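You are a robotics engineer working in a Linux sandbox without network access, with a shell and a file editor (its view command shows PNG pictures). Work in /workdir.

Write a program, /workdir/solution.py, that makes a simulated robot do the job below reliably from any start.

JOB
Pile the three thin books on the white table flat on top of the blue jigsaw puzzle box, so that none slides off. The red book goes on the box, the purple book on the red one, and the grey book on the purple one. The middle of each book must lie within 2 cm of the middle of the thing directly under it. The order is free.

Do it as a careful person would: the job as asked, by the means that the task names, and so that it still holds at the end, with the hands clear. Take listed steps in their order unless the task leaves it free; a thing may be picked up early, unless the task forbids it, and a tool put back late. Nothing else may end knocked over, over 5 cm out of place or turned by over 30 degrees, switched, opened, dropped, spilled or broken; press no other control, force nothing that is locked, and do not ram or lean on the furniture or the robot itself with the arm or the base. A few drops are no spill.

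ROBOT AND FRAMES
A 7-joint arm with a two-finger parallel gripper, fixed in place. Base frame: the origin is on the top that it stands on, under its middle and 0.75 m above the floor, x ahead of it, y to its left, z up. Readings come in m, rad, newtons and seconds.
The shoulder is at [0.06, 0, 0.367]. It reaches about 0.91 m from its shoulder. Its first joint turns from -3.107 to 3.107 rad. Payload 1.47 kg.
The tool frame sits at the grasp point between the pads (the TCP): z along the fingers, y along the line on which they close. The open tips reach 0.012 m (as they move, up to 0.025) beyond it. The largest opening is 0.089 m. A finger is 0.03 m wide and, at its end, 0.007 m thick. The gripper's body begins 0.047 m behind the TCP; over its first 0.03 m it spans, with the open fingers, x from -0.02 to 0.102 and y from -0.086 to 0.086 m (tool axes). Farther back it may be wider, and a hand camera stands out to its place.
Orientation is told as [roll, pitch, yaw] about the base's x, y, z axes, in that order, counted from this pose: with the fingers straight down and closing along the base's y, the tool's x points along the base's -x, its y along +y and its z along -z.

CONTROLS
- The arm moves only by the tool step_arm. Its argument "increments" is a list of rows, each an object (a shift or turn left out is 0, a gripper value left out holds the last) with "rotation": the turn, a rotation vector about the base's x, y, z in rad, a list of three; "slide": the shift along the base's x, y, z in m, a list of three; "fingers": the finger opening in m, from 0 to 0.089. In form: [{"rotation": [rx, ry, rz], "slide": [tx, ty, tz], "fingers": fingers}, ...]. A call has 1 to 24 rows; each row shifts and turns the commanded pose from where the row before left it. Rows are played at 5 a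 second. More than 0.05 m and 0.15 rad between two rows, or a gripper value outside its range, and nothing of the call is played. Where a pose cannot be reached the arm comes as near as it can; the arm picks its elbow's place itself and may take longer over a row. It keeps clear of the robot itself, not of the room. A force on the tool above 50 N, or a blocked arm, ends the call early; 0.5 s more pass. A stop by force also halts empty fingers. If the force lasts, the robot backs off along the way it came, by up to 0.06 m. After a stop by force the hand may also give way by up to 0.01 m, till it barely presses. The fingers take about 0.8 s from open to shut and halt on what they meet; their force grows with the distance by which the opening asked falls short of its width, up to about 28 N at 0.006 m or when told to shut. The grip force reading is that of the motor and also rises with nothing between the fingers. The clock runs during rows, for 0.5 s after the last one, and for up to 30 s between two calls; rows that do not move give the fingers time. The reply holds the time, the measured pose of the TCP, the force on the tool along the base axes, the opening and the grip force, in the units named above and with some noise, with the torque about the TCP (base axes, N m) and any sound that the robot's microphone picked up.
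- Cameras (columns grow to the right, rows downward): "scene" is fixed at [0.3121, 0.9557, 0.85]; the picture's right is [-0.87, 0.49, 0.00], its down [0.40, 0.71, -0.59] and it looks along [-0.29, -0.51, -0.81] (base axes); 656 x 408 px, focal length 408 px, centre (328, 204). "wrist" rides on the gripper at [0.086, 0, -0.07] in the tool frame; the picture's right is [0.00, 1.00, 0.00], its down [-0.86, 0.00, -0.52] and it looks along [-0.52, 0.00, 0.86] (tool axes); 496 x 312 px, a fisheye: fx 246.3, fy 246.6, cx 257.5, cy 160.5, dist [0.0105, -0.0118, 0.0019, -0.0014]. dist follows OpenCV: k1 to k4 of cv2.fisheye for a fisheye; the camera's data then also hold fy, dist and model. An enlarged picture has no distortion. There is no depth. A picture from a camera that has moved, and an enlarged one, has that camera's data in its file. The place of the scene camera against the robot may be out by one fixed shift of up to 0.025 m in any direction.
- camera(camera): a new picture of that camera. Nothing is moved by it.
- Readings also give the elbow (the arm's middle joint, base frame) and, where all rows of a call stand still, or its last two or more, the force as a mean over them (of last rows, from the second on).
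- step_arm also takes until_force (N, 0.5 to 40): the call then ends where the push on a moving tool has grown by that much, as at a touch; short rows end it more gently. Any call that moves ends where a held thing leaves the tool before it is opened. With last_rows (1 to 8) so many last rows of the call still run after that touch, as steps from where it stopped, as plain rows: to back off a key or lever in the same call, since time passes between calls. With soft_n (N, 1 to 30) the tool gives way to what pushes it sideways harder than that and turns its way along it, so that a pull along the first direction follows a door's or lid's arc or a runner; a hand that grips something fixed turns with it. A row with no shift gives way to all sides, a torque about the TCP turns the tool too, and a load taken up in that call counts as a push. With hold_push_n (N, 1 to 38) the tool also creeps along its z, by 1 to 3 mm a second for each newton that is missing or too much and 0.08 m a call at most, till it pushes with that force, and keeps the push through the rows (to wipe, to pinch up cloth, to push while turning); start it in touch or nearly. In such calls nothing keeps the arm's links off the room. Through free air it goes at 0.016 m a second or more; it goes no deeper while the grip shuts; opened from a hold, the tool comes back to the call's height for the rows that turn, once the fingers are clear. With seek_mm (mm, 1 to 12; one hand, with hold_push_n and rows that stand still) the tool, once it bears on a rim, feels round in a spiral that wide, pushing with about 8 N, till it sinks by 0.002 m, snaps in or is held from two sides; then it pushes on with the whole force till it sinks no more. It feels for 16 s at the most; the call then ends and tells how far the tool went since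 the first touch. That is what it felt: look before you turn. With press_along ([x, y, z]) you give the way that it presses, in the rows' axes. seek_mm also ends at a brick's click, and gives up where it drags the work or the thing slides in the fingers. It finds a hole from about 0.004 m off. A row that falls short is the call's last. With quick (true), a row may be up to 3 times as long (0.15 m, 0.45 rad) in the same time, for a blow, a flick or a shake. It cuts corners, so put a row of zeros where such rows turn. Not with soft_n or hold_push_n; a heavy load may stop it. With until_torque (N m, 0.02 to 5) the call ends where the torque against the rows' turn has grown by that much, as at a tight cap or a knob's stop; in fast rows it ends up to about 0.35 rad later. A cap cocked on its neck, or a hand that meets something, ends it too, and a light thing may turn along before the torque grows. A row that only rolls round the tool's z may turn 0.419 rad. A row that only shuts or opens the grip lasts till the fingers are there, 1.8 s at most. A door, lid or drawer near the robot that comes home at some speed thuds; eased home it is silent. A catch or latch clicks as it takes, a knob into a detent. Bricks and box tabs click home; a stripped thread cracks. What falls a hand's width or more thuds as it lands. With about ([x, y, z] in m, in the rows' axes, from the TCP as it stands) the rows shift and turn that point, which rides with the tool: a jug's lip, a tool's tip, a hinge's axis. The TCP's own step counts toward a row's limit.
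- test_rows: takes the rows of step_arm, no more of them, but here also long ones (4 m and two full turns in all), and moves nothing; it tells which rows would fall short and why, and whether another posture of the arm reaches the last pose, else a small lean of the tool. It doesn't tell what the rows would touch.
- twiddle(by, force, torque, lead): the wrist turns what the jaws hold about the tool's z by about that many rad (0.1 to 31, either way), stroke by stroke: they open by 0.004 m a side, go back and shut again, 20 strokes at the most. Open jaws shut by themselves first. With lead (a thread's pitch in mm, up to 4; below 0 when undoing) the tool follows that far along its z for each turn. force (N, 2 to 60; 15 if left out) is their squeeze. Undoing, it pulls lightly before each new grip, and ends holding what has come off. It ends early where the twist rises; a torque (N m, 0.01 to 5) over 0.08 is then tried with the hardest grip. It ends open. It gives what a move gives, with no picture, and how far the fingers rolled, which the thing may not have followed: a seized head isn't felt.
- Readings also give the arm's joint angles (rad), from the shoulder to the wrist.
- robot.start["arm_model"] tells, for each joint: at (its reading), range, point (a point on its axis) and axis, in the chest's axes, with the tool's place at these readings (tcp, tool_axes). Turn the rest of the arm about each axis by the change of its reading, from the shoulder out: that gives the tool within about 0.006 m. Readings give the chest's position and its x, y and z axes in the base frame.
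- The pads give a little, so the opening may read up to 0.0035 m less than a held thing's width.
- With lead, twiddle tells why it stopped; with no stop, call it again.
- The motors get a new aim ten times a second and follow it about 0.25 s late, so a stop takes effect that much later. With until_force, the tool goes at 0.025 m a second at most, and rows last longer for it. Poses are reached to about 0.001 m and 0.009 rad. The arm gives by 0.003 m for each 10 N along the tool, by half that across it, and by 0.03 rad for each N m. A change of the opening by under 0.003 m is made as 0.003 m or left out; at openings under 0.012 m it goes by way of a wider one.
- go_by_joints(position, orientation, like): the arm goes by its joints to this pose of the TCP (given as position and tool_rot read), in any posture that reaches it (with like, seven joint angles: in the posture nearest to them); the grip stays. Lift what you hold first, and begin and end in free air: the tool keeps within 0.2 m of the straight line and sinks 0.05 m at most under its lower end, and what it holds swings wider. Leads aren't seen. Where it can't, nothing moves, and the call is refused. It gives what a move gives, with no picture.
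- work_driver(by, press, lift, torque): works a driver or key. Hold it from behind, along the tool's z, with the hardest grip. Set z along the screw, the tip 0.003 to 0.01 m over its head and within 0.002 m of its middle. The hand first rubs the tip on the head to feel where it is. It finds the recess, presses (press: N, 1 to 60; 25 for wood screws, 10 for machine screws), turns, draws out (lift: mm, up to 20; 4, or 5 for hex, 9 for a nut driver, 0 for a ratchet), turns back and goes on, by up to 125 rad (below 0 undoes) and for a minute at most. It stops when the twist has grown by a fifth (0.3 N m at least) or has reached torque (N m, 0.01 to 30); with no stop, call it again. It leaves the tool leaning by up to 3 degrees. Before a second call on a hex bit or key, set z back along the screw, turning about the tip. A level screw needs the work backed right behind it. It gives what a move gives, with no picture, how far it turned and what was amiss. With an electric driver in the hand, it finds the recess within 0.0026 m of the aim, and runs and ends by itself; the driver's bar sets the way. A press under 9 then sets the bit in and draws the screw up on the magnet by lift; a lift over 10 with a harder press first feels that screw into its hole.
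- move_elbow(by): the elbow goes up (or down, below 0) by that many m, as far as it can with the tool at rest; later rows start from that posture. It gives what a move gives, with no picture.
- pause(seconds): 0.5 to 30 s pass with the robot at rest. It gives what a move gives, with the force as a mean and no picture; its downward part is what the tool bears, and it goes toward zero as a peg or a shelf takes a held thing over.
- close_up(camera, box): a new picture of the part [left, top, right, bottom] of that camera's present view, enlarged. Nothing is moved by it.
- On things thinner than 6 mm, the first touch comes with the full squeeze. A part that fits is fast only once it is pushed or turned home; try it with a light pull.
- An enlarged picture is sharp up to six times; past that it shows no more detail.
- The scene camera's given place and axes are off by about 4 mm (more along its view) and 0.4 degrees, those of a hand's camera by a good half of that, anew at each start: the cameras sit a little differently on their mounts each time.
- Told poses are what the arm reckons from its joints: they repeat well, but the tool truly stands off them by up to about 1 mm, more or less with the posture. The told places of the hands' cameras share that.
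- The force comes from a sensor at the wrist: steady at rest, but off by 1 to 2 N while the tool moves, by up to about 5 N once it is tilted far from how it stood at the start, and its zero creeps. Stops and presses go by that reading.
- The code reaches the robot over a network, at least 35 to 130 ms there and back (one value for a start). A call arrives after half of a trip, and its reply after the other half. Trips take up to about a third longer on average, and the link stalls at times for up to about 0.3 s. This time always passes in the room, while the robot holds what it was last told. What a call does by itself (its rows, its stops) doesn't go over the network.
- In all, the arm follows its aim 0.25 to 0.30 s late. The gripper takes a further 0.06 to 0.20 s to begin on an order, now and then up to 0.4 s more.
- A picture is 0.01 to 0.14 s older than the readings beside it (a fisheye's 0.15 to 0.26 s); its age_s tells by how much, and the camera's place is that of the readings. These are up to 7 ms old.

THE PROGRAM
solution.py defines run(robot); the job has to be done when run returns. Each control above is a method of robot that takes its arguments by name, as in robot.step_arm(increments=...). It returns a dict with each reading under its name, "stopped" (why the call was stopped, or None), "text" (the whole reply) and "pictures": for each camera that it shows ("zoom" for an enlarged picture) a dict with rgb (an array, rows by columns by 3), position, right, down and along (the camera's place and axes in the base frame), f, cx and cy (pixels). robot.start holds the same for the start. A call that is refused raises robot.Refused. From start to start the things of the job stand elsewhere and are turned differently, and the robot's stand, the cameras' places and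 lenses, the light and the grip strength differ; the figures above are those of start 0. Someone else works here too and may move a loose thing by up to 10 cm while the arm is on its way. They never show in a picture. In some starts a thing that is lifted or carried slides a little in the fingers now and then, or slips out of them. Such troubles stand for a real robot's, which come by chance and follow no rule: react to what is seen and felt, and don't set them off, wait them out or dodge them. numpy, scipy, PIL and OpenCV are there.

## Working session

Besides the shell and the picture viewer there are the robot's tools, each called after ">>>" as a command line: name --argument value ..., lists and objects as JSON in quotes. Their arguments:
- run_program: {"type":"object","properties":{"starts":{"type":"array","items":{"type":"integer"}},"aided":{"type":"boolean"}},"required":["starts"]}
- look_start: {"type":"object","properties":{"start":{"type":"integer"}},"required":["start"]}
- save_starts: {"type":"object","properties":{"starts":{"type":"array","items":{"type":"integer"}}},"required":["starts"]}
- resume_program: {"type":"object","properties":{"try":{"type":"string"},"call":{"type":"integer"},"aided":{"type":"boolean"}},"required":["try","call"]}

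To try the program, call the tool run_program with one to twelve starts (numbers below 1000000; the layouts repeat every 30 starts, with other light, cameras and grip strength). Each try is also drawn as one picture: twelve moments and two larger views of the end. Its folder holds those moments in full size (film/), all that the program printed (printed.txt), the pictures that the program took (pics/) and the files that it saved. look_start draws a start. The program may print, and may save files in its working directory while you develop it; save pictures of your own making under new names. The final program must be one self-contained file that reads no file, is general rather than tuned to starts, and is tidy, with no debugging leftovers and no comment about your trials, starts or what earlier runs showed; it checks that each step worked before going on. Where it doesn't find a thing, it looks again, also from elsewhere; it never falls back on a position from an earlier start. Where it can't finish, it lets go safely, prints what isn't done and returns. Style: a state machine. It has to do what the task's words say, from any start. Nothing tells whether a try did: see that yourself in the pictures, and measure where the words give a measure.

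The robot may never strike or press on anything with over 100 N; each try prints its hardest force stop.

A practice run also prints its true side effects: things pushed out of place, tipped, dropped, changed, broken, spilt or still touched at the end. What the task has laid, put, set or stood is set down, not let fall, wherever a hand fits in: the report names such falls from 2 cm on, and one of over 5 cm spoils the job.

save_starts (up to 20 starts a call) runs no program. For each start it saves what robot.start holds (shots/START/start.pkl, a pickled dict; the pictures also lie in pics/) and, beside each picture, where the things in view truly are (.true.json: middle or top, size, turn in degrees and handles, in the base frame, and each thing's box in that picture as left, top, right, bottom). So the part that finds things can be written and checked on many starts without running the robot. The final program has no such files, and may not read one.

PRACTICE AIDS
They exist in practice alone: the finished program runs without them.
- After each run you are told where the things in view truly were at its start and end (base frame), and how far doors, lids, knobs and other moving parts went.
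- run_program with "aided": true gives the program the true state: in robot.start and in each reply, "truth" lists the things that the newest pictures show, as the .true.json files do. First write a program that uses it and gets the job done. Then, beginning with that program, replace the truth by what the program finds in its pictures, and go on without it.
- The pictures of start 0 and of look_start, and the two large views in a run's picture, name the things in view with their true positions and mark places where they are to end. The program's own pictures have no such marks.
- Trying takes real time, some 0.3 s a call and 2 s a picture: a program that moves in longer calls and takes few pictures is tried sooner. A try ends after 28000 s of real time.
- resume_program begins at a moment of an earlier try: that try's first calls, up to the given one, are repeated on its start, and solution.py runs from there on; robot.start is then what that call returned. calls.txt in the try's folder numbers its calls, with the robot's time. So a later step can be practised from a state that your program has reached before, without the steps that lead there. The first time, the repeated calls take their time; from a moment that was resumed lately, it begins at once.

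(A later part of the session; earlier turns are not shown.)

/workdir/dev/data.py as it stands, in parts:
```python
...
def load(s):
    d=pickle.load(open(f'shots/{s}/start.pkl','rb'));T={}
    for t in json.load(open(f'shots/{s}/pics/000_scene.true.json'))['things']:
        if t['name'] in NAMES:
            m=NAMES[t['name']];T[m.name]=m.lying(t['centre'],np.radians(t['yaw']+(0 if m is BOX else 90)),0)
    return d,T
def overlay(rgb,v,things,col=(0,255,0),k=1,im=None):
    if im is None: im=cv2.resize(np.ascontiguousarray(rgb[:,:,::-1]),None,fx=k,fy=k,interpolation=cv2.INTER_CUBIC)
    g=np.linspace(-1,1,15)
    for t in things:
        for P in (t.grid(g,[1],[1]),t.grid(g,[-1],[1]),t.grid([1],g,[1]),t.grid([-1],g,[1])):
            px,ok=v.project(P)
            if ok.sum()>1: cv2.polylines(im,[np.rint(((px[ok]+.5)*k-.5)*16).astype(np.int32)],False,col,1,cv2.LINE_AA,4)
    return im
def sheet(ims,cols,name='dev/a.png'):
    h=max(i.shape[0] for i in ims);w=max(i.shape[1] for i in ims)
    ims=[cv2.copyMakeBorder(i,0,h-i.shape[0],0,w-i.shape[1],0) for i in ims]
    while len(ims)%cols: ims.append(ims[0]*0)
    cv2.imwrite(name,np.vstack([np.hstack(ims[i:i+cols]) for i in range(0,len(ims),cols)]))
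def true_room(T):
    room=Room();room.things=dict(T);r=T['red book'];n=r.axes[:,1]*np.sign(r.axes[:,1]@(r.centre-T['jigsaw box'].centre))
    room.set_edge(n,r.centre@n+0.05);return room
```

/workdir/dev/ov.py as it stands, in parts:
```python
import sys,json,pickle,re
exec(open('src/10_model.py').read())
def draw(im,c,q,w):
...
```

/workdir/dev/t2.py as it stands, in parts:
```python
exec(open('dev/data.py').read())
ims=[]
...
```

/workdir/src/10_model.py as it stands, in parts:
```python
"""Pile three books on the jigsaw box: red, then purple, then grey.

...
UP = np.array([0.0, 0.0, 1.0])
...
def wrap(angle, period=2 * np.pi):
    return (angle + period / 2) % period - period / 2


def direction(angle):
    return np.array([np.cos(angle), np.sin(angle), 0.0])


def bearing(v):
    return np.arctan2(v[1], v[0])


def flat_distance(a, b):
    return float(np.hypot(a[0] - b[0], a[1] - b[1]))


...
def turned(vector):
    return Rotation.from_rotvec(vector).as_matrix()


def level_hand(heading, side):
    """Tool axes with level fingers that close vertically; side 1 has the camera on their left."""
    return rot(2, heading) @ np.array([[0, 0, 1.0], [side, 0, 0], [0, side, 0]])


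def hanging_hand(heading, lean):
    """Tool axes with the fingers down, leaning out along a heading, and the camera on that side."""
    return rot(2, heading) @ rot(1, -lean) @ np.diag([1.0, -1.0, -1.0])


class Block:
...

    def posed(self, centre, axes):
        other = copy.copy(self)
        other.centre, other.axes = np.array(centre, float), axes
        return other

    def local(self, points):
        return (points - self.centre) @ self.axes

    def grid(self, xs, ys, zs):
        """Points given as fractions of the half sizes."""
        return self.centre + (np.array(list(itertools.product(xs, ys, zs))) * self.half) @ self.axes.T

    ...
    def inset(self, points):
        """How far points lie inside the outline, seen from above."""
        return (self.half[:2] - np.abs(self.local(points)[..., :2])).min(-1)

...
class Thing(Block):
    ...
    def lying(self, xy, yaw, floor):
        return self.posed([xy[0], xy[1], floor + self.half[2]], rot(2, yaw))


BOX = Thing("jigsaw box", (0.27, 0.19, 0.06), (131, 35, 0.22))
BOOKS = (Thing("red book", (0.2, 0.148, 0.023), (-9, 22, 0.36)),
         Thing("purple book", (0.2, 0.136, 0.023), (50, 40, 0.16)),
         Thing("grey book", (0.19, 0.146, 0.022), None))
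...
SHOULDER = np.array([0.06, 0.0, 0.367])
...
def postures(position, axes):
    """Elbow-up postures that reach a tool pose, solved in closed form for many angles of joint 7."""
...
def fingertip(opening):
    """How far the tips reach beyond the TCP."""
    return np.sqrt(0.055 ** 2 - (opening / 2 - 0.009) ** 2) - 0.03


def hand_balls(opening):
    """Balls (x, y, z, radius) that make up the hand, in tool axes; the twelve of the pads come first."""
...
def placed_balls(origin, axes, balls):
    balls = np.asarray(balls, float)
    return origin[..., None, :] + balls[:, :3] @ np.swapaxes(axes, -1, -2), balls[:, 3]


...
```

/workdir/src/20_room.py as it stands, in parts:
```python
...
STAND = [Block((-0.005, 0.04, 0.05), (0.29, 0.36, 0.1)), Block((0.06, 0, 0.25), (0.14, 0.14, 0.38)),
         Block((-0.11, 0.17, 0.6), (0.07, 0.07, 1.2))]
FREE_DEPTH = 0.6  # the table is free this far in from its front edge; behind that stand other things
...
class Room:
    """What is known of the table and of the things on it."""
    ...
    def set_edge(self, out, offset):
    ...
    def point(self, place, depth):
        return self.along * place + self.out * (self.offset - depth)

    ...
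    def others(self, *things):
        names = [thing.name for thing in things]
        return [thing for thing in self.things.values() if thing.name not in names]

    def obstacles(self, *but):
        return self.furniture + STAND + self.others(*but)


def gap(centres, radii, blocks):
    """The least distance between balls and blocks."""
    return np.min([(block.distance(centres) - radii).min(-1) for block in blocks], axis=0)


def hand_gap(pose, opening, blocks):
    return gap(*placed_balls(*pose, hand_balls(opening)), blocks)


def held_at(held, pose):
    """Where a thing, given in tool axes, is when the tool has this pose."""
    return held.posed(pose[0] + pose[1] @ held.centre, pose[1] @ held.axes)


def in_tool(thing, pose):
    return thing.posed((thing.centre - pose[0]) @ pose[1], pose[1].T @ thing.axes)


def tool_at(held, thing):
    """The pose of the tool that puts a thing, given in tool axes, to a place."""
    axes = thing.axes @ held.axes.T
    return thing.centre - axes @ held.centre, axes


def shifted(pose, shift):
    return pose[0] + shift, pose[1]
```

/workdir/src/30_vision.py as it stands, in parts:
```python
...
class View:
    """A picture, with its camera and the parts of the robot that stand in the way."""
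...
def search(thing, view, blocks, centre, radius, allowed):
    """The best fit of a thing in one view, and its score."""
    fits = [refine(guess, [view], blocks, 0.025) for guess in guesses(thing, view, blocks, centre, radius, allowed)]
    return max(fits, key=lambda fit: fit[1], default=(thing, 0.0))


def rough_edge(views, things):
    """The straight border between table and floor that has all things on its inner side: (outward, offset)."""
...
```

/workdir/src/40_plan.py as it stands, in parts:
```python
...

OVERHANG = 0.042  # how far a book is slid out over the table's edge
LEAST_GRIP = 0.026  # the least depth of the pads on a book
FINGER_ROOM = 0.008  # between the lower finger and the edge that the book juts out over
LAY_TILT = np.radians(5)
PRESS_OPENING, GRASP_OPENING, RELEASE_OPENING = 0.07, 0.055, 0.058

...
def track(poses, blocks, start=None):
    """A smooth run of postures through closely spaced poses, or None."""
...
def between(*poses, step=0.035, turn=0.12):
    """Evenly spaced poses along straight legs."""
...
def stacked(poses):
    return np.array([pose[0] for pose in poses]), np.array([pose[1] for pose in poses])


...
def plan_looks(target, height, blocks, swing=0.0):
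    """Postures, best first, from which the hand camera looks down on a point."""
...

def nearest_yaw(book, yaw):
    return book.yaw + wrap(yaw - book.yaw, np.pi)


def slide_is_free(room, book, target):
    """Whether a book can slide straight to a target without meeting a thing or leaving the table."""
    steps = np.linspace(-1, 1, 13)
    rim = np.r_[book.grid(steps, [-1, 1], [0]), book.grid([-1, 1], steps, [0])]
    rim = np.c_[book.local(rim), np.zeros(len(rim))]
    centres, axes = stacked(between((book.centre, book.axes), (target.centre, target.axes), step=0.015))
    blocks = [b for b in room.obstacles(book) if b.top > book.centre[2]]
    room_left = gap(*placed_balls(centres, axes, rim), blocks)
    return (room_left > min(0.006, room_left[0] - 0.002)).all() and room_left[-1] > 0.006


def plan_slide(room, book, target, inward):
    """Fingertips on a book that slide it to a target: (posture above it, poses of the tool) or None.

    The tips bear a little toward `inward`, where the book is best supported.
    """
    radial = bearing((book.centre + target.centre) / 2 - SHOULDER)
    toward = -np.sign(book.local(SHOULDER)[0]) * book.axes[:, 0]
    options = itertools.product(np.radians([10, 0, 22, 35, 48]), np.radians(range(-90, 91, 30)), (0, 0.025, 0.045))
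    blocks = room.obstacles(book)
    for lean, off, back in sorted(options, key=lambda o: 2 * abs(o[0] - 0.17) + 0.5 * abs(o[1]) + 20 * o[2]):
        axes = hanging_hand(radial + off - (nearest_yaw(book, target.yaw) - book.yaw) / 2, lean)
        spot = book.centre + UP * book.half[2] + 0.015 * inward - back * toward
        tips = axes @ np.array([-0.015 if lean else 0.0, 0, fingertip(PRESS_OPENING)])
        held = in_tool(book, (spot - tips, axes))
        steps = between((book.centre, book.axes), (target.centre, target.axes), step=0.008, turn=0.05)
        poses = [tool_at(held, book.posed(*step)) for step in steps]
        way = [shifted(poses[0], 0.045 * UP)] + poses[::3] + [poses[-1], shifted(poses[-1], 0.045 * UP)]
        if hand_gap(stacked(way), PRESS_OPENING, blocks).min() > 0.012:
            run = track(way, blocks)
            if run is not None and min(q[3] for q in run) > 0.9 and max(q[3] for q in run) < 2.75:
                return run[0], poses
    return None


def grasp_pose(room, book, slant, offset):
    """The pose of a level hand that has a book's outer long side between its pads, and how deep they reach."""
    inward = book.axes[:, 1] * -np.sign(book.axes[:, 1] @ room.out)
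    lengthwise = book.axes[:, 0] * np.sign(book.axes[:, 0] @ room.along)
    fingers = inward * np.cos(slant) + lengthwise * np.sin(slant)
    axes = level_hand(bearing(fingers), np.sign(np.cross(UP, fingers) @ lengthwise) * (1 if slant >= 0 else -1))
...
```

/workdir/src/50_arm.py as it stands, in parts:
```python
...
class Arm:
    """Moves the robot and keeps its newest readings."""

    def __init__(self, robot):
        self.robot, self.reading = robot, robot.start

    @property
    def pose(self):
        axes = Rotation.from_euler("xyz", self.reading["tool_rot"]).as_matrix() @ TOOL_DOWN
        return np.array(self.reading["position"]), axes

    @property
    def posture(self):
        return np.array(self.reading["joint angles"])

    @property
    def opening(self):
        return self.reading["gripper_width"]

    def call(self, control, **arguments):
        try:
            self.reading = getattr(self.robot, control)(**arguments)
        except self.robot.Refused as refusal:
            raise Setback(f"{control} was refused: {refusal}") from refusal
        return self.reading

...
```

```bash
cd /workdir; grep -E "RESULT" runs/008_start0/printed.txt | cut -c1-220
```

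```text
RESULT lean 35 w 0.050 F 12 step 0.008 d [-0.13 -0.02] tcp [-129.   -18.    -0.2] book [-108.  -17.] touch z err -0.8 [0.5, -1.4, 12.6]
RESULT lean 35 w 0.070 F 12 step 0.008 d [-0.112  0.   ] tcp [-111.8    2.8   -0.1] book [-100.    2.] touch z err -0.9 [1.8, -0.5, 11.8]
RESULT lean 35 w 0.070 F 12 step 0.008 d [ 0.    -0.075] tcp [  0.1 -69.8   0. ] book [ -1. -70.] touch z err -0.6 [0.6, 4.7, 11.5]
RESULT lean 35 w 0.070 F 12 step 0.008 d [0.069 0.   ] tcp [69.8  2.3 -0.6] book [57.  1.] touch z err -0.5 [0.4, 0.8, 11.7]
RESULT lean 35 w 0.070 F 12 step 0.008 d [0.    0.064] tcp [ 1.3 65.8  0.3] book [ 0. 65.] touch z err -0.7 [1.5, -3.2, 10.6]
RESULT lean 35 w 0.000 F 12 step 0.008 d [-0.068  0.   ] tcp [-69.6   2.8  -0.1] book [-69.   3.] touch z err -1.0 [-0.4, -0.4, 12.1]
RESULT lean 35 w 0.000 F 12 step 0.008 d [ 0.    -0.074] tcp [ -0.2 -69.1   0. ] book [  0. -69.] touch z err -0.9 [1.1, 3.5, 12.3]
RESULT lean 35 w 0.000 F 12 step 0.008 d [0.081 0.   ] tcp [79.8  2.8 -0.2] book [79.  3.] touch z err -0.8 [-1.1, -0.7, 12.5]
RESULT lean 35 w 0.000 F 12 step 0.008 d [0.    0.062] tcp [ 0.5 62.2 -0.2] book [ 1. 62.] touch z err -0.8 [1.1, -5.2, 12.4]
RESULT lean 22 w 0.070 F 12 step 0.008 d [-0.079  0.   ] tcp [-78.8   2.9  -0.8] book [-69.   3.] touch z err -0.6 [1.7, -1.8, 14.8]
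RESULT lean 22 w 0.070 F 12 step 0.008 d [ 0.    -0.073] tcp [  0.1 -70.8  -0.1] book [  0. -70.] touch z err -0.8 [1.7, 0.1, 9.5]
RESULT lean 22 w 0.070 F 12 step 0.008 d [0.07 0.  ] tcp [71.3  2.3 -0.6] book [60.  2.] touch z err -0.4 [-0.1, -0.3, 10.2]
RESULT lean 22 w 0.070 F 12 step 0.008 d [0.    0.065] tcp [-0.9 67.9 -2.5] book [ 3. 65.] touch z err -0.6 [-0.5, 1.6, 6.2]
RESULT lean 22 w 0.000 F 12 step 0.008 d [-0.073  0.   ] tcp [-71.6   3.9   0.1] book [-72.   4.] touch z err -1.0 [2.9, 0.4, 11.3]
RESULT lean 22 w 0.000 F 12 step 0.008 d [ 0.    -0.074] tcp [ -0.2 -67.9   0.1] book [  0. -70.] touch z err -0.8 [0.2, 3.7, 11.8]
RESULT lean 22 w 0.000 F 12 step 0.008 d [0.079 0.   ] tcp [76.2  3.2 -0.3] book [76.  3.] touch z err -0.5 [-3.9, 1.0, 11.3]
RESULT lean 22 w 0.000 F 12 step 0.008 d [0.    0.063] tcp [-0.2 64.3  0.2] book [ 0. 65.] touch z err -1.0 [0.2, -3.7, 12.1]
RESULT lean 10 w 0.070 F 12 step 0.008 d [-0.077  0.   ] tcp [-77.2   4.7  -1.1] book [-63.   5.] touch z err -0.7 [-0.5, 1.6, 12.1]
RESULT lean 10 w 0.070 F 12 step 0.008 d [ 0.    -0.077] tcp [ -0.4 -73.2  -0.6] book [ -5. -68.] touch z err -0.6 [0.7, 1.1, 11.1]
RESULT lean 10 w 0.070 F 12 step 0.008 d [0.071 0.   ] tcp [68.3  2.4  0.5] book [57.  3.] touch z err -0.8 [-4.0, 0.5, 12.3]
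RESULT lean 10 w 0.070 F 12 step 0.008 d [0.    0.058] tcp [ 0.8 60.9 -0.2] book [ 4. 59.] touch z err -0.4 [0.6, -3.0, 14.6]
RESULT lean 10 w 0.000 F 12 step 0.008 d [-0.07  0.  ] tcp [-66.7   3.8  -0.3] book [-66.   4.] touch z err -0.6 [5.3, 0.6, 11.1]
RESULT lean 10 w 0.000 F 12 step 0.008 d [ 0.    -0.075] tcp [ -0.1 -71.1   0.2] book [  0. -71.] touch z err -0.8 [-0.1, 1.4, 13.0]
RESULT lean 10 w 0.000 F 12 step 0.008 d [0.076 0.   ] tcp [74.1  2.6 -0.1] book [73.  4.] touch z err -0.5 [-4.2, 1.4, 11.3]
RESULT lean 10 w 0.000 F 12 step 0.008 d [0.    0.062] tcp [ 0.8 61.5 -0.3] book [ 1. 61.] touch z err -0.6 [0.2, -4.1, 12.6]
RESULT lean  0 w 0.070 F 12 step 0.008 d [-0.078  0.   ] tcp [-79.9   3.5   0.5] book [-67.   3.] touch z err -1.0 [-0.3, -0.2, 14.2]
RESULT lean  0 w 0.070 F 12 step 0.008 d [ 0.    -0.072] tcp [  0.1 -68.    0.3] book [ -4. -63.] touch z err -0.6 [0.6, 2.1, 14.2]
RESULT lean  0 w 0.070 F 12 step 0.008 d [0.073 0.   ] tcp [73.1  3.   1. ] book [61.  5.] touch z err -0.5 [-2.4, -1.1, 14.5]
RESULT lean  0 w 0.070 F 12 step 0.008 d [0.    0.056] tcp [-0.2 58.   0.1] book [ 0. 56.] touch z err -0.5 [0.0, -3.2, 13.0]
RESULT lean  0 w 0.000 F 12 step 0.008 d [-0.068  0.   ] tcp [-66.5   3.1  -0.1] book [-66.   3.] touch z err -0.8 [2.3, 0.0, 13.1]
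RESULT lean  0 w 0.000 F 12 step 0.008 d [ 0.    -0.073] tcp [ -0.4 -65.6   0.4] book [  0. -66.] touch z err -0.9 [-1.1, 6.0, 11.1]
RESULT lean  0 w 0.000 F 12 step 0.008 d [0.078 0.   ] tcp [75.4  2.4 -0.3] book [74.  3.] touch z err -0.6 [-4.3, -0.6, 13.6]
RESULT lean  0 w 0.000 F 12 step 0.008 d [0.   0.06] tcp [ 0.2 59.2 -0.1] book [ 1. 60.] touch z err -0.8 [-0.1, -5.1, 13.7]
RESULT lean 48 w 0.070 F 12 step 0.008 d [-0.077  0.   ] tcp [-77.7   1.9  -0.2] book [-58.   0.] touch z err -0.9 [0.6, 0.4, 10.4]
RESULT lean 48 w 0.070 F 12 step 0.008 d [ 0.   -0.07] tcp [ -0.5 -66.7   0.2] book [ -1. -66.] touch z err -0.7 [1.0, 3.3, 11.3]
RESULT lean 48 w 0.070 F 12 step 0.008 d [0.062 0.   ] tcp [62.   2.1 -2.2] book [54.  2.] touch z err 0.3 [1.5, 0.0, 9.4]
RESULT lean 48 w 0.070 F 12 step 0.008 d [0.    0.064] tcp [ 0.4 66.3 -0.4] book [-5. 65.] touch z err -0.6 [1.4, -0.8, 10.9]
RESULT lean 48 w 0.000 F 12 step 0.008 d [-0.067  0.   ] tcp [-64.2   2.7   0. ] book [-64.   3.] touch z err -1.1 [3.6, 0.1, 10.8]
RESULT lean 48 w 0.000 F 12 step 0.008 d [ 0.    -0.074] tcp [ -0.1 -70.3   0.1] book [  0. -70.] touch z err -1.1 [0.8, 4.6, 11.4]
RESULT lean 48 w 0.000 F 12 step 0.008 d [0.077 0.   ] tcp [75.1  2.7  0.1] book [75.  2.] touch z err -1.0 [-1.9, 0.1, 11.4]
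RESULT lean 48 w 0.000 F 12 step 0.008 d [0.    0.064] tcp [ 0.6 62.6 -0.1] book [ 1. 63.] touch z err -0.8 [0.8, -4.9, 10.7]
```

```bash
cd /workdir
python3 - <<'EOF'
s=open('src/20_room.py').read()
s=s.replace('''    def obstacles(self, *but):
        return self.furniture + STAND + self.others(*but)
''','''    def obstacles(self, *but):
        return self.furniture + STAND + self.others(*but)

    def under(self, thing):
        """The thing that another lies flat on, or None."""
        return next((other for other in self.others(thing)
                     if abs(other.top - thing.bottom) < 0.003 and other.inset(thing.centre) > 0), None)

    def riders(self, thing):
        """The things that are piled on a thing."""
        above = [other for other in self.others(thing) if self.under(other) is thing]
        return above + [rider for other in above for rider in self.riders(other)]

    def footing(self, thing, points):
        """How far points lie inside the outline of what a thing lies on."""
        support = self.under(thing)
        return self.depth(points) if support is None else support.inset(points)

    def with_thing(self, thing):
        other = copy.copy(self)
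        other.things = {**self.things, thing.name: thing}
        return other
''')
open('src/20_room.py','w').write(s)
s=open('src/10_model.py').read()
s=s.replace('''    def posed(self, centre, axes):
        other = copy.copy(self)
        other.centre, other.axes = np.array(centre, float), axes
        return other
''','''    @property
    def bottom(self):
        return self.centre[2] - self.half[2]

    def posed(self, centre, axes):
        other = copy.copy(self)
        other.centre, other.axes = np.array(centre, float), axes
        return other

    def moved(self, shift):
        return self.posed(self.centre + shift, self.axes)
''')
open('src/10_model.py','w').write(s)

s=open('src/40_plan.py').read()
head=s[:s.index('def nearest_yaw')]
head=head.replace('''OVERHANG = 0.042  # how far a book is slid out over the table's edge
LEAST_GRIP = 0.026  # the least depth of the pads on a book
''','''EDGE_DEPTH = 0.028  # how far inside the table's edge the middle of a book stays when it is slid out
LEAST_GRIP, MOST_GRIP = 0.026, 0.035  # the depth of the pads on a book
''').replace('PRESS_OPENING, GRASP_OPENING, RELEASE_OPENING = 0.07, 0.055, 0.058','GRASP_OPENING, RELEASE_OPENING = 0.055, 0.058')
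body='''def slide_is_free(room, book, target):
    """Whether a book can slide straight to a target without meeting a thing."""
    steps = np.linspace(-1, 1, 13)
    rim = np.r_[book.grid(steps, [-1, 1], [0]), book.grid([-1, 1], steps, [0])]
    shifts = np.linspace(0 * UP, target.centre - book.centre, 2 + int(flat_distance(book.centre, target.centre) / 0.015))
    blocks = [block for block in room.obstacles(book, *room.riders(book)) if block.top > book.centre[2]]
    room_left = gap(rim + shifts[:, None], 0.0, blocks)
    return (room_left > min(0.006, room_left[0] - 0.002)).all() and room_left[-1] > 0.006


def plan_slide(room, book, target):
    """How shut fingertips on a book slide it to a target: (posture above it, pose at the touch) or None."""
    shift, riders = target.centre - book.centre, room.riders(book)
    spots = book.grid(np.linspace(-0.8, 0.8, 17), np.linspace(-0.75, 0.75, 13), [1])
    usable = np.minimum(room.footing(book, spots), room.footing(book, spots + shift)) > 0.035
    for rider in riders:
        usable &= rider.inset(spots) < -0.024
    spots = spots[usable]
    if not len(spots):
        return None
    blocks = room.obstacles(book, *riders)
    radial = bearing(book.centre + shift / 2 - SHOULDER)
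    options = itertools.product(np.radians([10, 0, 22, 35, 48]), np.radians(range(-90, 91, 30)), (0, 0.03, 0.06))
    for lean, off, nearer in sorted(options, key=lambda o: 2 * abs(o[0] - 0.17) + 0.5 * abs(o[1]) + 20 * o[2]):
        axes = hanging_hand(radial + off, lean)
        spot = spots[np.linalg.norm(spots - book.centre + nearer * direction(radial), axis=1).argmin()]
        touch = spot - axes @ np.array([-0.015 if lean else 0.0, 0, fingertip(0.0)]), axes
        way = between(shifted(touch, 0.05 * UP), touch, shifted(touch, shift), shifted(touch, shift + 0.05 * UP))
        if (hand_gap(stacked(way), 0.0, blocks).min() > 0.012
                and all(hand_gap(touch, 0.0, [rider]) > 0.006 for rider in riders)):
            run = track(way, blocks)
            if run is not None and min(q[3] for q in run) > 0.9 and max(q[3] for q in run) < 2.75:
                return run[0], touch
    return None


def grasp_way(room, book, quarter, slant, offset):
    """The poses (above, before, at) of a level hand that takes a book by a jutting side, or None.

    `quarter` picks the side, `slant` turns the fingers from square to it, `offset` shifts them along it.
    """
    heading = book.yaw + quarter * np.pi / 2
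    inward, fingers = direction(heading), direction(heading + slant)
    axes = level_hand(heading + slant, np.sign(np.cross(UP, fingers) @ (room.out + 0.1 * room.along)))
    position = book.centre + offset * np.cross(UP, inward)
    corners = position + fingertip(0.023) * fingers + np.outer([-0.016, 0.016], axes[:, 0])
    reach = ((corners - book.centre) @ inward).max() + book.half[quarter % 2]
    back = max((room.depth(corners).max() + FINGER_ROOM) / -(inward @ room.out), reach - MOST_GRIP)
    if reach - back < LEAST_GRIP:
        return None
    pose = position - back * inward, axes
    before = shifted(pose, -fingers * (reach - back + 0.018) / np.cos(slant))
    way = [shifted(before, 0.11 * UP), before, pose]
    poses = stacked(between(*way, step=0.015))
    if (hand_gap(poses, GRASP_OPENING, room.obstacles(book)).min() < 0.006
            or hand_gap(poses, GRASP_OPENING, [book]).min() < 0.004):
        return None
    return way if len(postures(*pose)) and track(between(*way), room.obstacles(book)) else None


class Laying:
    """One way to lay a held book on a support: the tool's pose as the book touches, and the way out afterwards.

    The book's far side goes down first. `quarter` and `skew` turn it against the support, `sideways` shifts it
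    along the support's edge, and the hand leaves along its fingers (`back_out`) or square to that edge.
    """

    def __init__(self, held, support, quarter, skew, sideways, back_out):
        grip = held.local(np.zeros(3))[:2]
        axis = np.argmax(np.abs(grip) - held.half[:2])
        heading = support.yaw + quarter * np.pi / 2 + skew
        inward, across = direction(heading), direction(heading + np.pi / 2)
        yaw = heading - axis * np.pi / 2 + np.pi * (grip[axis] > 0)
        book = held.lying(support.centre + sideways * across, yaw, support.top)
        pads = placed_balls(*tool_at(held, book), hand_balls(0.023)[:12])[0]
        depth = book.inset(pads).max()
        backs = np.arange(0, 0.25, 0.001)
        outside = support.inset(pads - backs[:, None, None] * inward).max(1) < -FINGER_ROOM - 0.003
        self.book = book = book.moved(-backs[outside.argmax()] * inward)
        self.margin = support.inset(book.centre)
        self.cost = 1.2 * (quarter % 2 != axis) + 4 * abs(skew) + 12 * abs(sideways) + 0.05 * back_out
        hinge, tilt = book.centre + inward * book.half[axis] - UP * book.half[2], turned(LAY_TILT * across)
        self.pose = tool_at(held, book.posed(hinge + tilt @ (book.centre - hinge), tilt @ book.axes))
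        fingers = direction(bearing(self.pose[1][:, 2]))
        self.hover = shifted(self.pose, 0.025 * UP)
        self.away = shifted(self.pose, -(depth + 0.017) * (fingers / (fingers @ inward) if back_out else inward))
        self.clear = shifted(self.away, 0.09 * UP)

    def fits(self, blocks):
        way = self.hover, self.pose, self.away, self.clear
        return (self.margin > 0.016 and len(postures(*self.pose)) > 0
                and hand_gap(stacked(between(*way, step=0.015)), RELEASE_OPENING, blocks).min() > 0.006
                and track(between(*way), blocks) is not None)


def plan_carry(room, held, pose, laying, start=None):
    """Postures that carry a held book, level and low over the table, from a pose to above its support."""
    blocks = room.obstacles(held)
    steps = np.linspace(-1, 1, 7)
    points = held.grid(steps, steps, [-1, 1])
    points = np.c_[points, np.zeros(len(points))]
    for extra in (0.0, 0.03, 0.075):
        height = max(laying.hover[0][2] + extra, pose[0][2])
        ends = [shifted(end, UP * (height - end[0][2])) for end in (pose, laying.hover)]
        straight = between(*ends)
        outward = direction(bearing(ends[0][0] + ends[1][0] - 2 * SHOULDER))
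        for bow in (0.0, -0.06, 0.06):
            bends = np.sin(np.linspace(0, np.pi, len(straight)))
            across = [shifted(step, bow * bend * outward) for step, bend in zip(straight, bends)]
            if (hand_gap(stacked(across), 0.023, blocks).min() < 0.018
                    or gap(*placed_balls(*stacked(across), points), blocks).min() < 0.014):
                continue
            poses = between(pose, ends[0])[:-1] + across + between(ends[1], laying.hover)[1:]
            rest = between(laying.hover, laying.pose, laying.away)[1:]
            run = track(poses + rest, blocks, start)
            if run is not None:
                return run[:len(poses)]
    return None


def plan_laying(room, held, pose, support, start=None):
    """The best way to lay a held book down that can be reached from a pose: (laying, postures) or None."""
    choices = itertools.product(range(4), np.radians([0, -12, 12, -25, 25]), (0, -0.035, 0.035), (False, True))
    layings = sorted((Laying(held, support, *choice) for choice in choices), key=lambda laying: laying.cost)
    for laying in itertools.islice((laying for laying in layings if laying.fits(room.obstacles(held))), 12):
        run = plan_carry(room, held, pose, laying, start)
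        if run is not None:
            return laying, run
    return None


def plan_route(room, book, target):
    """The places, one or two, by which a book slides to a target, or None."""
    if slide_is_free(room, book, target):
        return [target]
    spots = [book.lying(room.point(place, depth), book.yaw, 0.0)
             for place in np.arange(0.2, 0.8, 0.04) for depth in np.arange(0.05, FREE_DEPTH - 0.1, 0.04)]
    spots.sort(key=lambda spot: flat_distance(book.centre, spot.centre) + flat_distance(spot.centre, target.centre))
    return next(([spot, target] for spot in spots if flat_distance(spot.centre, SHOULDER) < 0.72
                 and slide_is_free(room, spot, target) and slide_is_free(room, book, spot)), None)


def plan_pick(room, book, support, straight=True):
    """Where on the table's edge to take a book, and how, so that it can be laid down: (book there, way) or None."""
    here = book.centre @ room.along
    places = [(-1.0, book)] if room.depth(book.centre) < 0.065 else []
    for place in here + np.arange(-0.7, 0.6, 0.02):
        target = book.lying(room.point(place, EDGE_DEPTH), book.yaw, 0.0)
        if 0.15 < place < 0.65 and slide_is_free(room, book if straight else target, target):
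            places.append((1.5 * abs(place - here), target))
    quarters = [quarter for quarter in range(4) if direction(book.yaw + quarter * np.pi / 2) @ room.out < -0.55]
    grips = itertools.product(quarters, np.radians([0, 15, -15, 28, -28, 38, -38, 48, -48]), (0, 0.03, -0.03))
    picks = sorted(((cost + 0.6 * (grip[0] % 2 == 0) + 0.8 * abs(grip[1]) + 12 * abs(grip[2]), i, grip)
                    for grip in grips for i, (cost, _) in enumerate(places)), key=lambda pick: pick[0])
    laid, best = {}, (np.inf, None)
    for cost, i, grip in picks:
        target = places[i][1]
        way = grasp_way(room, target, *grip) if cost + laid.get(grip, 0) < best[0] else None
        if way is not None:
            found = plan_laying(room, in_tool(target, way[-1]), way[-1], support)
            laid[grip] = np.inf if found is None else found[0].cost
            if cost + laid[grip] < best[0]:
                best = (cost + laid[grip], (target, way))
    return best[1]


def plan_making_room(room, book, support):
    """A slide of another book after which this one can be piled: that book at its new place, or None."""
    options = []
    if support.name != BOX.name:
        options += [support.moved(0.045 * direction(support.yaw + quarter * np.pi / 2)) for quarter in (1, 3, 0, 2)]
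    loose = [other for other in room.others(book, BOX) if room.under(other) is None]
    options += [other.moved(along * room.along - inward * room.out)
                for along, inward in ((0.08, 0), (-0.08, 0), (0, 0.1), (0.1, 0.1), (-0.1, 0.1), (0, 0.2)) for other in loose]
    for target in options:
        other = room.things[target.name]
        if (room.footing(other, target.centre) > 0.022 and slide_is_free(room, other, target)
                and flat_distance(target.centre, SHOULDER) < 0.8 and plan_slide(room, other, target)):
            trial = room.with_thing(target)
            if plan_pick(trial, book, trial.things[support.name]):
                return target
    return None
'''
open('src/40_plan.py','w').write(head+body)
EOF
cat > dev/p1.py <<'EOF'
exec(open('dev/data.py').read())
import time,sys
mode=sys.argv[3] if len(sys.argv)>3 else ''
seed=int(sys.argv[4]) if len(sys.argv)>4 else 0
for s in range(int(sys.argv[1]),int(sys.argv[2])):
    rng=np.random.default_rng(seed*100+s)
    d,T=load(s);room=true_room(T);row='%2d'%s
    if mode=='move':
        while True:
            m=list(T.values())[rng.integers(4)];m=T['jigsaw box'] if rng.random()<.3 else m
            t=m.posed(m.centre+direction(rng.uniform(0,7))*rng.uniform(.05,.1),m.axes)
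            if slide_is_free(room,t,t) and room.depth(t.centre)>0.045: room.things[t.name]=t;break
        row+=' '+m.name[:3]
    support=room.things[BOX.name]
    for m in BOOKS:
        t0=time.time();book=room.things[m.name];note=''
        if mode=='drop':
            for k in range(200):
                f=rng.random();t=book.lying(room.point(.4,.03)*f+(1-f)*support.centre+rng.normal(0,.04,3),rng.uniform(0,7),0)
                if slide_is_free(room,t,t) and room.depth(t.centre)>0.02: book=room.things[m.name]=t;break
        if not plan_looks(book.centre,0.27,room.obstacles()): row+=' NOLOOK'
        r=plan_pick(room,book,support)
        if r is None:
            r=plan_pick(room,book,support,False);note+=' detour'
            if r and not plan_route(room,book,r[0]): r=None
        if r is None:
            t=plan_making_room(room,book,support)
            if t is None: row+=' | NOPICK %.0fs'%(time.time()-t0);break
            note=' ROOM '+t.name[:3];room.things[t.name]=t;support=room.things[support.name];r=plan_pick(room,book,support)
        target,way=r;held=in_tool(target,way[-1]);lay,run=plan_laying(room,held,way[-1],support)
        for t in plan_route(room,book,target) if target is not book else []:
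            if not plan_slide(room,room.things[m.name],t): note+=' NOSLIDE'
            room.things[m.name]=t
        room.things[m.name]=lay.book
        if not plan_looks(lay.book.centre,0.27,room.obstacles()): row+=' NOLOOK2'
        low=room.things[BOX.name]
        for b in BOOKS[:BOOKS.index(m)+1]:
            b=room.things[b.name];sh=(low.centre-b.centre)*[1,1,0]
            if np.linalg.norm(sh)>.005:
                if not plan_slide(room,b,b.moved(sh)): note+=' NOSLIDE2'+b.name[:3]
                for x in [b]+room.riders(b): room.things[x.name]=x.moved(sh)
            low=room.things[b.name]
        row+=' | ds%5.2f phi%3.0f c%.1f m%2.0f n%2d%s %.1fs'%((target.centre-book.centre)@room.along,np.degrees(np.arcsin(way[-1][1][:,2]@room.along)),lay.cost,lay.margin*1000,len(run),note,time.time()-t0)
        support=low
    print(row,flush=True)
EOF
export OMP_NUM_THREADS=1; (python3 dev/p1.py 0 15 > dev/o1.txt 2>&1 &) ; python3 dev/p1.py 15 30 > dev/o2.txt 2>&1; sleep 20; cat dev/o1.txt dev/o2.txt
```

```text
 0 | ds 0.00 phi 38 c2.5 m25 n13 6.7s | ds 0.00 phi 15 c1.3 m20 n21 7.3s | ds-0.08 phi 48 c0.0 m31 n15 1.1s
 1 | ds-0.02 phi 38 c1.6 m32 n11 0.8s | ds-0.08 phi 15 c0.0 m28 n14 ROOM red 4.4s | ds-0.40 phi 28 c0.0 m30 n14 1.0s
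 2 | ds 0.00 phi 28 c1.2 m31 n13 1.3s | ds-0.04 phi-28 c1.2 m28 n15 3.2s | ds-0.20 phi 28 c1.2 m30 n15 3.3s
 3 | ds-0.02 phi 28 c1.3 m31 n14 1.2s | ds 0.00 phi 15 c0.0 m28 n17 0.4s | ds-0.54 phi -0 c0.0 m29 n19 1.0s
 4 | ds-0.04 phi 28 c1.2 m31 n17 6.0s | ds-0.16 phi 48 c2.2 m16 n17 15.6s | ds-0.04 phi -0 c0.4 m29 n23 1.1s
 5 | ds 0.00 phi 38 c1.3 m25 n13 1.6s | ds 0.00 phi 28 c0.0 m28 n21 0.5s | ds-0.22 phi 38 c0.0 m31 n16 0.6s
 6 | ds 0.00 phi 38 c0.5 m32 n15 0.8s | ds 0.00 phi 28 c0.1 m28 n22 1.2s | ds-0.18 phi 38 c0.0 m31 n17 0.6s
 7 | ds-0.04 phi 15 c0.0 m31 n11 0.4s | ds 0.00 phi -0 c0.0 m27 n14 0.3s | ds-0.42 phi -0 c0.0 m29 n14 0.7s
 8 | ds-0.02 phi 28 c1.2 m31 n14 1.1s | ds 0.00 phi -0 c2.2 m16 n19 4.5s | ds-0.54 phi -0 c0.4 m29 n21 2.4s
 9 | ds-0.02 phi 28 c0.0 m31 n17 0.4s | ds-0.02 phi -0 c0.0 m27 n22 0.3s | ds-0.18 phi 38 c0.0 m31 n20 0.6s
10 | ds 0.00 phi 28 c0.0 m31 n15 0.4s | ds 0.00 phi -0 c0.0 m27 n21 0.3s | ds-0.12 phi 38 c0.0 m31 n17 0.5s
11 | ds 0.00 phi 15 c0.0 m31 n17 0.3s | ds-0.24 phi 15 c0.0 m28 n18 0.4s | ds 0.00 phi -0 c0.0 m29 n21 0.3s
15 | ds-0.04 phi 15 c1.2 m31 n15 1.4s | ds 0.00 phi -0 c2.2 m16 n20 3.0s | ds-0.38 phi -0 c0.0 m29 n19 1.0s
16 | ds 0.00 phi 48 c0.1 m32 n15 1.0s | ds 0.00 phi 28 c0.0 m28 n21 0.8s | ds-0.12 phi 38 c0.0 m31 n16 0.5s
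17 | ds 0.00 phi 48 c0.0 m32 n22 1.3s | ds-0.18 phi 38 c0.0 m29 n23 0.5s | ds 0.00 phi 28 c0.0 m30 n24 0.9s
18 | ds-0.04 phi 28 c1.2 m31 n15 1.1s | ds-0.18 phi 38 c0.0 m29 n17 ROOM red 3.7s | ds-0.04 phi -0 c0.0 m29 n20 0.4s
19 | ds 0.00 phi 28 c0.0 m31 n15 0.8s | ds 0.00 phi -0 c0.0 m27 n21 0.3s | ds-0.22 phi 28 c0.0 m30 n18 0.7s
20 | ds-0.02 phi 28 c1.2 m31 n13 1.0s | ds-0.08 phi-15 c1.6 m28 n25 12.8s | ds-0.18 phi 38 c1.2 m31 n15 2.8s
21 | ds-0.04 phi 15 c0.4 m31 n13 0.6s | ds 0.00 phi -0 c0.0 m27 n15 0.3s | ds-0.42 phi -0 c0.0 m29 n15 0.6s
22 | ds-0.02 phi 28 c0.4 m31 n18 3.3s | ds-0.02 phi -0 c0.0 m27 n23 0.3s | ds-0.54 phi -0 c0.0 m29 n25 2.1s
23 | ds-0.04 phi 15 c0.0 m31 n17 0.4s | ds 0.00 phi -0 c0.0 m27 n23 0.4s | ds-0.42 phi -0 c0.0 m29 n22 0.7s
24 | ds-0.02 phi 28 c0.0 m31 n10 0.4s | ds-0.02 phi -0 c0.0 m27 n15 0.3s | ds-0.18 phi 38 c0.0 m31 n14 0.6s
25 | ds-0.02 phi 28 c0.0 m31 n13 0.4s | ds-0.02 phi -0 c0.0 m27 n17 0.3s | ds-0.18 phi 38 c0.0 m31 n16 0.6s
26 | ds 0.00 phi 38 c0.9 m26 n13 1.2s | ds 0.00 phi 38 c0.0 m29 n20 1.1s | ds-0.12 phi 38 c0.0 m31 n15 0.5s
27 | ds-0.02 phi 28 c1.2 m31 n16 1.0s | ds-0.06 phi -0 c2.2 m16 n23 3.2s | ds-0.14 phi 38 c0.0 m31 n19 1.3s
28 | ds-0.02 phi 28 c0.1 m31 n19 0.4s | ds 0.00 phi 28 c0.0 m28 n25 0.7s | ds-0.18 phi 38 c0.0 m31 n20 0.6s
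29 | ds-0.02 phi 28 c0.0 m31 n14 0.4s | ds-0.02 phi -0 c0.0 m27 n18 0.4s | ds-0.18 phi 38 c0.0 m31 n17 0.6s
```

```bash
cd /workdir; cat > dev/t3.py <<'EOF'
exec(open('dev/data.py').read())
import time,sys
for s in range(int(sys.argv[1]),int(sys.argv[2])):
    d,T=load(s);row='';room=Room();t0=time.time()
    v=View(d['pictures']['scene'],d);w=View(d['pictures']['wrist'],d)
    for m in (BOX,)+BOOKS:
        if m.colour is None:
            e=rough_edge([v,w],list(room.things.values()));tr=true_room(T)
            if e is None: row+=' NOEDGE';break
            room.set_edge(*e);row+=' | edge %5.1f %4.0f'%(np.degrees(wrap(bearing(room.out)-bearing(tr.out))),1000*room.depth(tr.point(.45,0)))
        t,sc=search(m,v,room.others()+STAND,SHOULDER,0.95,room.in_work_area)
        e=(t.centre-T[m.name].centre)[:2]*1000
        row+=' | %.2f %4.0f %4.0f %5.1f'%(sc,*e,np.degrees(wrap(t.yaw-T[m.name].yaw,np.pi)))
        if sc>.4: room.things[t.name]=t
    print('%2d'%s,row,'%.1fs'%(time.time()-t0),flush=True)
EOF
export OMP_NUM_THREADS=1; (python3 dev/t3.py 0 20 > dev/o1.txt 2>&1 &) ; python3 dev/t3.py 20 40 > dev/o2.txt 2>&1; sleep 5; cat dev/o1.txt dev/o2.txt
```

```text
 0  | 0.77   -7   -1  -0.4 | 0.92   -4   -5  -0.3 | 0.80   -4  -11  -1.9 | edge   0.0   24 | 0.91   -2    1  -0.3 5.5s
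 1  | 0.95   -6   -6  -0.2 | 0.94   -4   -6   0.2 | 0.94   -2   -6   0.2 NOEDGE 4.1s
 2  | 0.87  -10   -7   0.1 | 0.91   -5   -9   0.6 | 0.91   -9  -16  -0.5 | edge  -0.5   29 | 0.80    1   -3   0.1 5.5s
 3  | 0.93  -14   -5  -0.7 | 0.94  -12   -8   0.0 | 0.93  -15  -12   0.2 | edge  -1.5   41 | 0.76   -8   -5  -0.3 5.6s
 4  | 0.89  -12  -27   0.3 | 0.94  -11  -15  -0.3 | 0.94   -7  -17  -0.3 | edge   0.0   27 | 0.90  -13  -14  -0.3 5.4s
 5  | 0.94   -7   -3   0.4 | 0.86   -3   -5   0.2 | 0.94   -3   -8   0.2 | edge   6.5   49 | 0.84   -4    0   0.2 5.2s
 6  | 0.95   -4   -3  -0.1 | 0.94   -3   -8  -0.3 | 0.94   -4   -9   0.1 NOEDGE 3.8s
 7  | 0.67  -29    1  -0.1 | 0.88  -17   -7  -0.3 | 0.90  -24  -13  -0.5 NOEDGE 3.9s
 8  | 0.95  -13   -2  -0.1 | 0.81   -8   -7   0.1 | 0.94  -11  -11   0.2 | edge   4.5   45 | 0.74   -3   -2   0.1 5.0s
 9  | 0.88    4   -7  -0.8 | 0.94    2   -5  -1.0 | 0.93   -1   -3  -0.4 | edge  -2.5   18 | 0.74    3   -8  -0.9 5.2s
10  | 0.74   -1    5  -0.1 | 0.94   -1   -1  -1.3 | 0.91   -3   -2  -1.0 | edge   3.5   43 | 0.94    4   -1  -0.3 5.6s
11  | 0.92   -3   -4  -0.3 | 0.94   -5    1  -0.3 | 0.94   -1    1   0.1 NOEDGE 4.0s
12  | 0.86    4   12  -0.6 | 0.94    7    6  -0.4 | 0.94    4    6  -0.4 NOEDGE 4.1s
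13  | 0.85  -18    8  -0.2 | 0.85  -13   -0  -0.3 | 0.92  -17   -4   0.1 | edge  -4.0    7 | 0.78   -9    5   0.7 5.7s
14  | 0.92  -14   -0   0.6 | 0.94  -10   -2   0.2 | 0.92  -12   -5  -0.3 | edge   5.0   41 | 0.74   -8    1   0.6 5.6s
15  | 0.95  -10   -3  -0.1 | 0.80   -3   -6   0.0 | 0.92   -5   -8   0.2 NOEDGE 4.0s
16  | 0.94    5   -7  -0.1 | 0.94    7   -4   0.0 | 0.94    5   -7   0.2 NOEDGE 3.8s
17  | 0.78   -5  -11  -0.3 | 0.94   -4   -5  -0.3 | 0.93   -0   -5  -0.3 | edge  -1.5   12 | 0.77  219 -237   8.8 5.6s
18  | 0.94   -4  -15  -0.6 | 0.94   -2   -7  -0.3 | 0.94    2   -8  -0.3 | edge  -2.0   12 | 0.76  156 -461  65.3 5.6s
20  | 0.93   -9    7   0.1 | 0.94   -5    5   0.0 | 0.93   -6    2   0.2 NOEDGE 4.0s
21  | 0.93   -6    4   0.2 | 0.94   -2    4  -0.3 | 0.94   -3    2  -0.3 NOEDGE 3.8s
22  | 0.90    5   -0  -0.8 | 0.94    5   -2  -0.3 | 0.94    5   -1  -0.3 | edge  -0.5   24 | 0.94    5   -2  -0.3 5.6s
23  | 0.93   -5    5   0.1 | 0.94   -2    0   0.0 | 0.94   -1   -0   0.0 NOEDGE 3.8s
24  | 0.53  -17   17   0.3 | 0.94   -9    8   0.2 | 0.77  -14    4   0.2 | edge   0.0   50 | 0.81   -3   14  -0.1 5.3s
25  | 0.51  -22   17   0.8 | 0.71  -11    7   0.2 | 0.93  -14    3   0.0 | edge   0.0    1 | 0.63  -14    7   1.3 5.2s
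26  | 0.76   -7  -20   0.1 | 0.94   -8   11  -0.3 | 0.92  -11    8  -0.3 | edge  -2.0   -2 | 0.93   -5   14   0.1 4.9s
27  | 0.91  -25    6  -0.4 | 0.94  -21   -1  -0.5 | 0.94  -25   -4  -0.3 | edge   0.0   38 | 0.94  -16    2  -0.3 5.5s
28  | 0.60   -9    5  -0.2 | 0.94   -4   -4  -0.3 | 0.90   -8   -6   0.2 NOEDGE 3.9s
29  | 0.93    0    3  -0.1 | 0.83   -1    1  -0.3 | 0.94   -1    3  -0.5 NOEDGE 3.7s
30  | 0.86   -9   -5   0.7 | 0.94   -5   -3   0.6 | 0.93   -2   -6   0.6 | edge   0.0   41 | 0.94   -7    0   0.6 5.1s
31  | 0.91    0    5  -0.3 | 0.94    2    5   0.1 | 0.94    2    2  -0.3 NOEDGE 4.1s
32  | 0.87   -7   -1  -0.4 | 0.94   -8   -1  -0.4 | 0.91   -8   -2  -1.1 | edge   0.5   33 | 0.94   -4   -3  -0.2 5.5s
33  | 0.70   -0    9  -0.4 | 0.94    0    4  -0.3 | 0.94   -3    2  -0.3 NOEDGE 3.9s
34  | 0.94   -9   -1  -1.1 | 0.94   -8   -0  -0.4 | 0.94   -7   -2  -0.4 | edge  -2.0   17 | 0.77   -9    1  -0.3 5.5s
35  | 0.84   -5    1   0.7 | 0.93   -2   -3   0.1 | 0.94   -2   -8  -0.3 NOEDGE 4.1s
36  | 0.92   -3   -0  -0.3 | 0.94   -1   -4   0.1 | 0.91   -2   -7   0.7 NOEDGE 3.9s
37  | 0.85  -15  -20   0.1 | 0.94  -12  -21   0.1 | 0.92  -15  -24   0.6 NOEDGE 3.9s
38  | 0.86   -6   -3  -0.1 | 0.94   -3   -2   0.0 | 0.93   -4   -2   0.2 NOEDGE 4.1s
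39  | 0.83    1   -1   0.6 | 0.94    7   -2   0.2 | 0.92    8   -4   0.5 NOEDGE 4.1s
```

```bash
cd /workdir; cat > dev/t2.py <<'EOF'
exec(open('dev/data.py').read())
ims=[]
for s in (17,18,25,1):
    d,T=load(s);v=View(d['pictures']['scene'],d);room=true_room(T);room.things={}
    for m in (BOX,)+BOOKS:
        t,sc=search(m,v,room.others()+STAND,SHOULDER,0.95,room.in_work_area)
        if sc>.4: room.things[t.name]=t
    ims.append(overlay(d['pictures']['scene']['rgb'],v,room.others()))
sheet(ims,2)
EOF
python3 dev/t2.py
```

```text
(no output)
```

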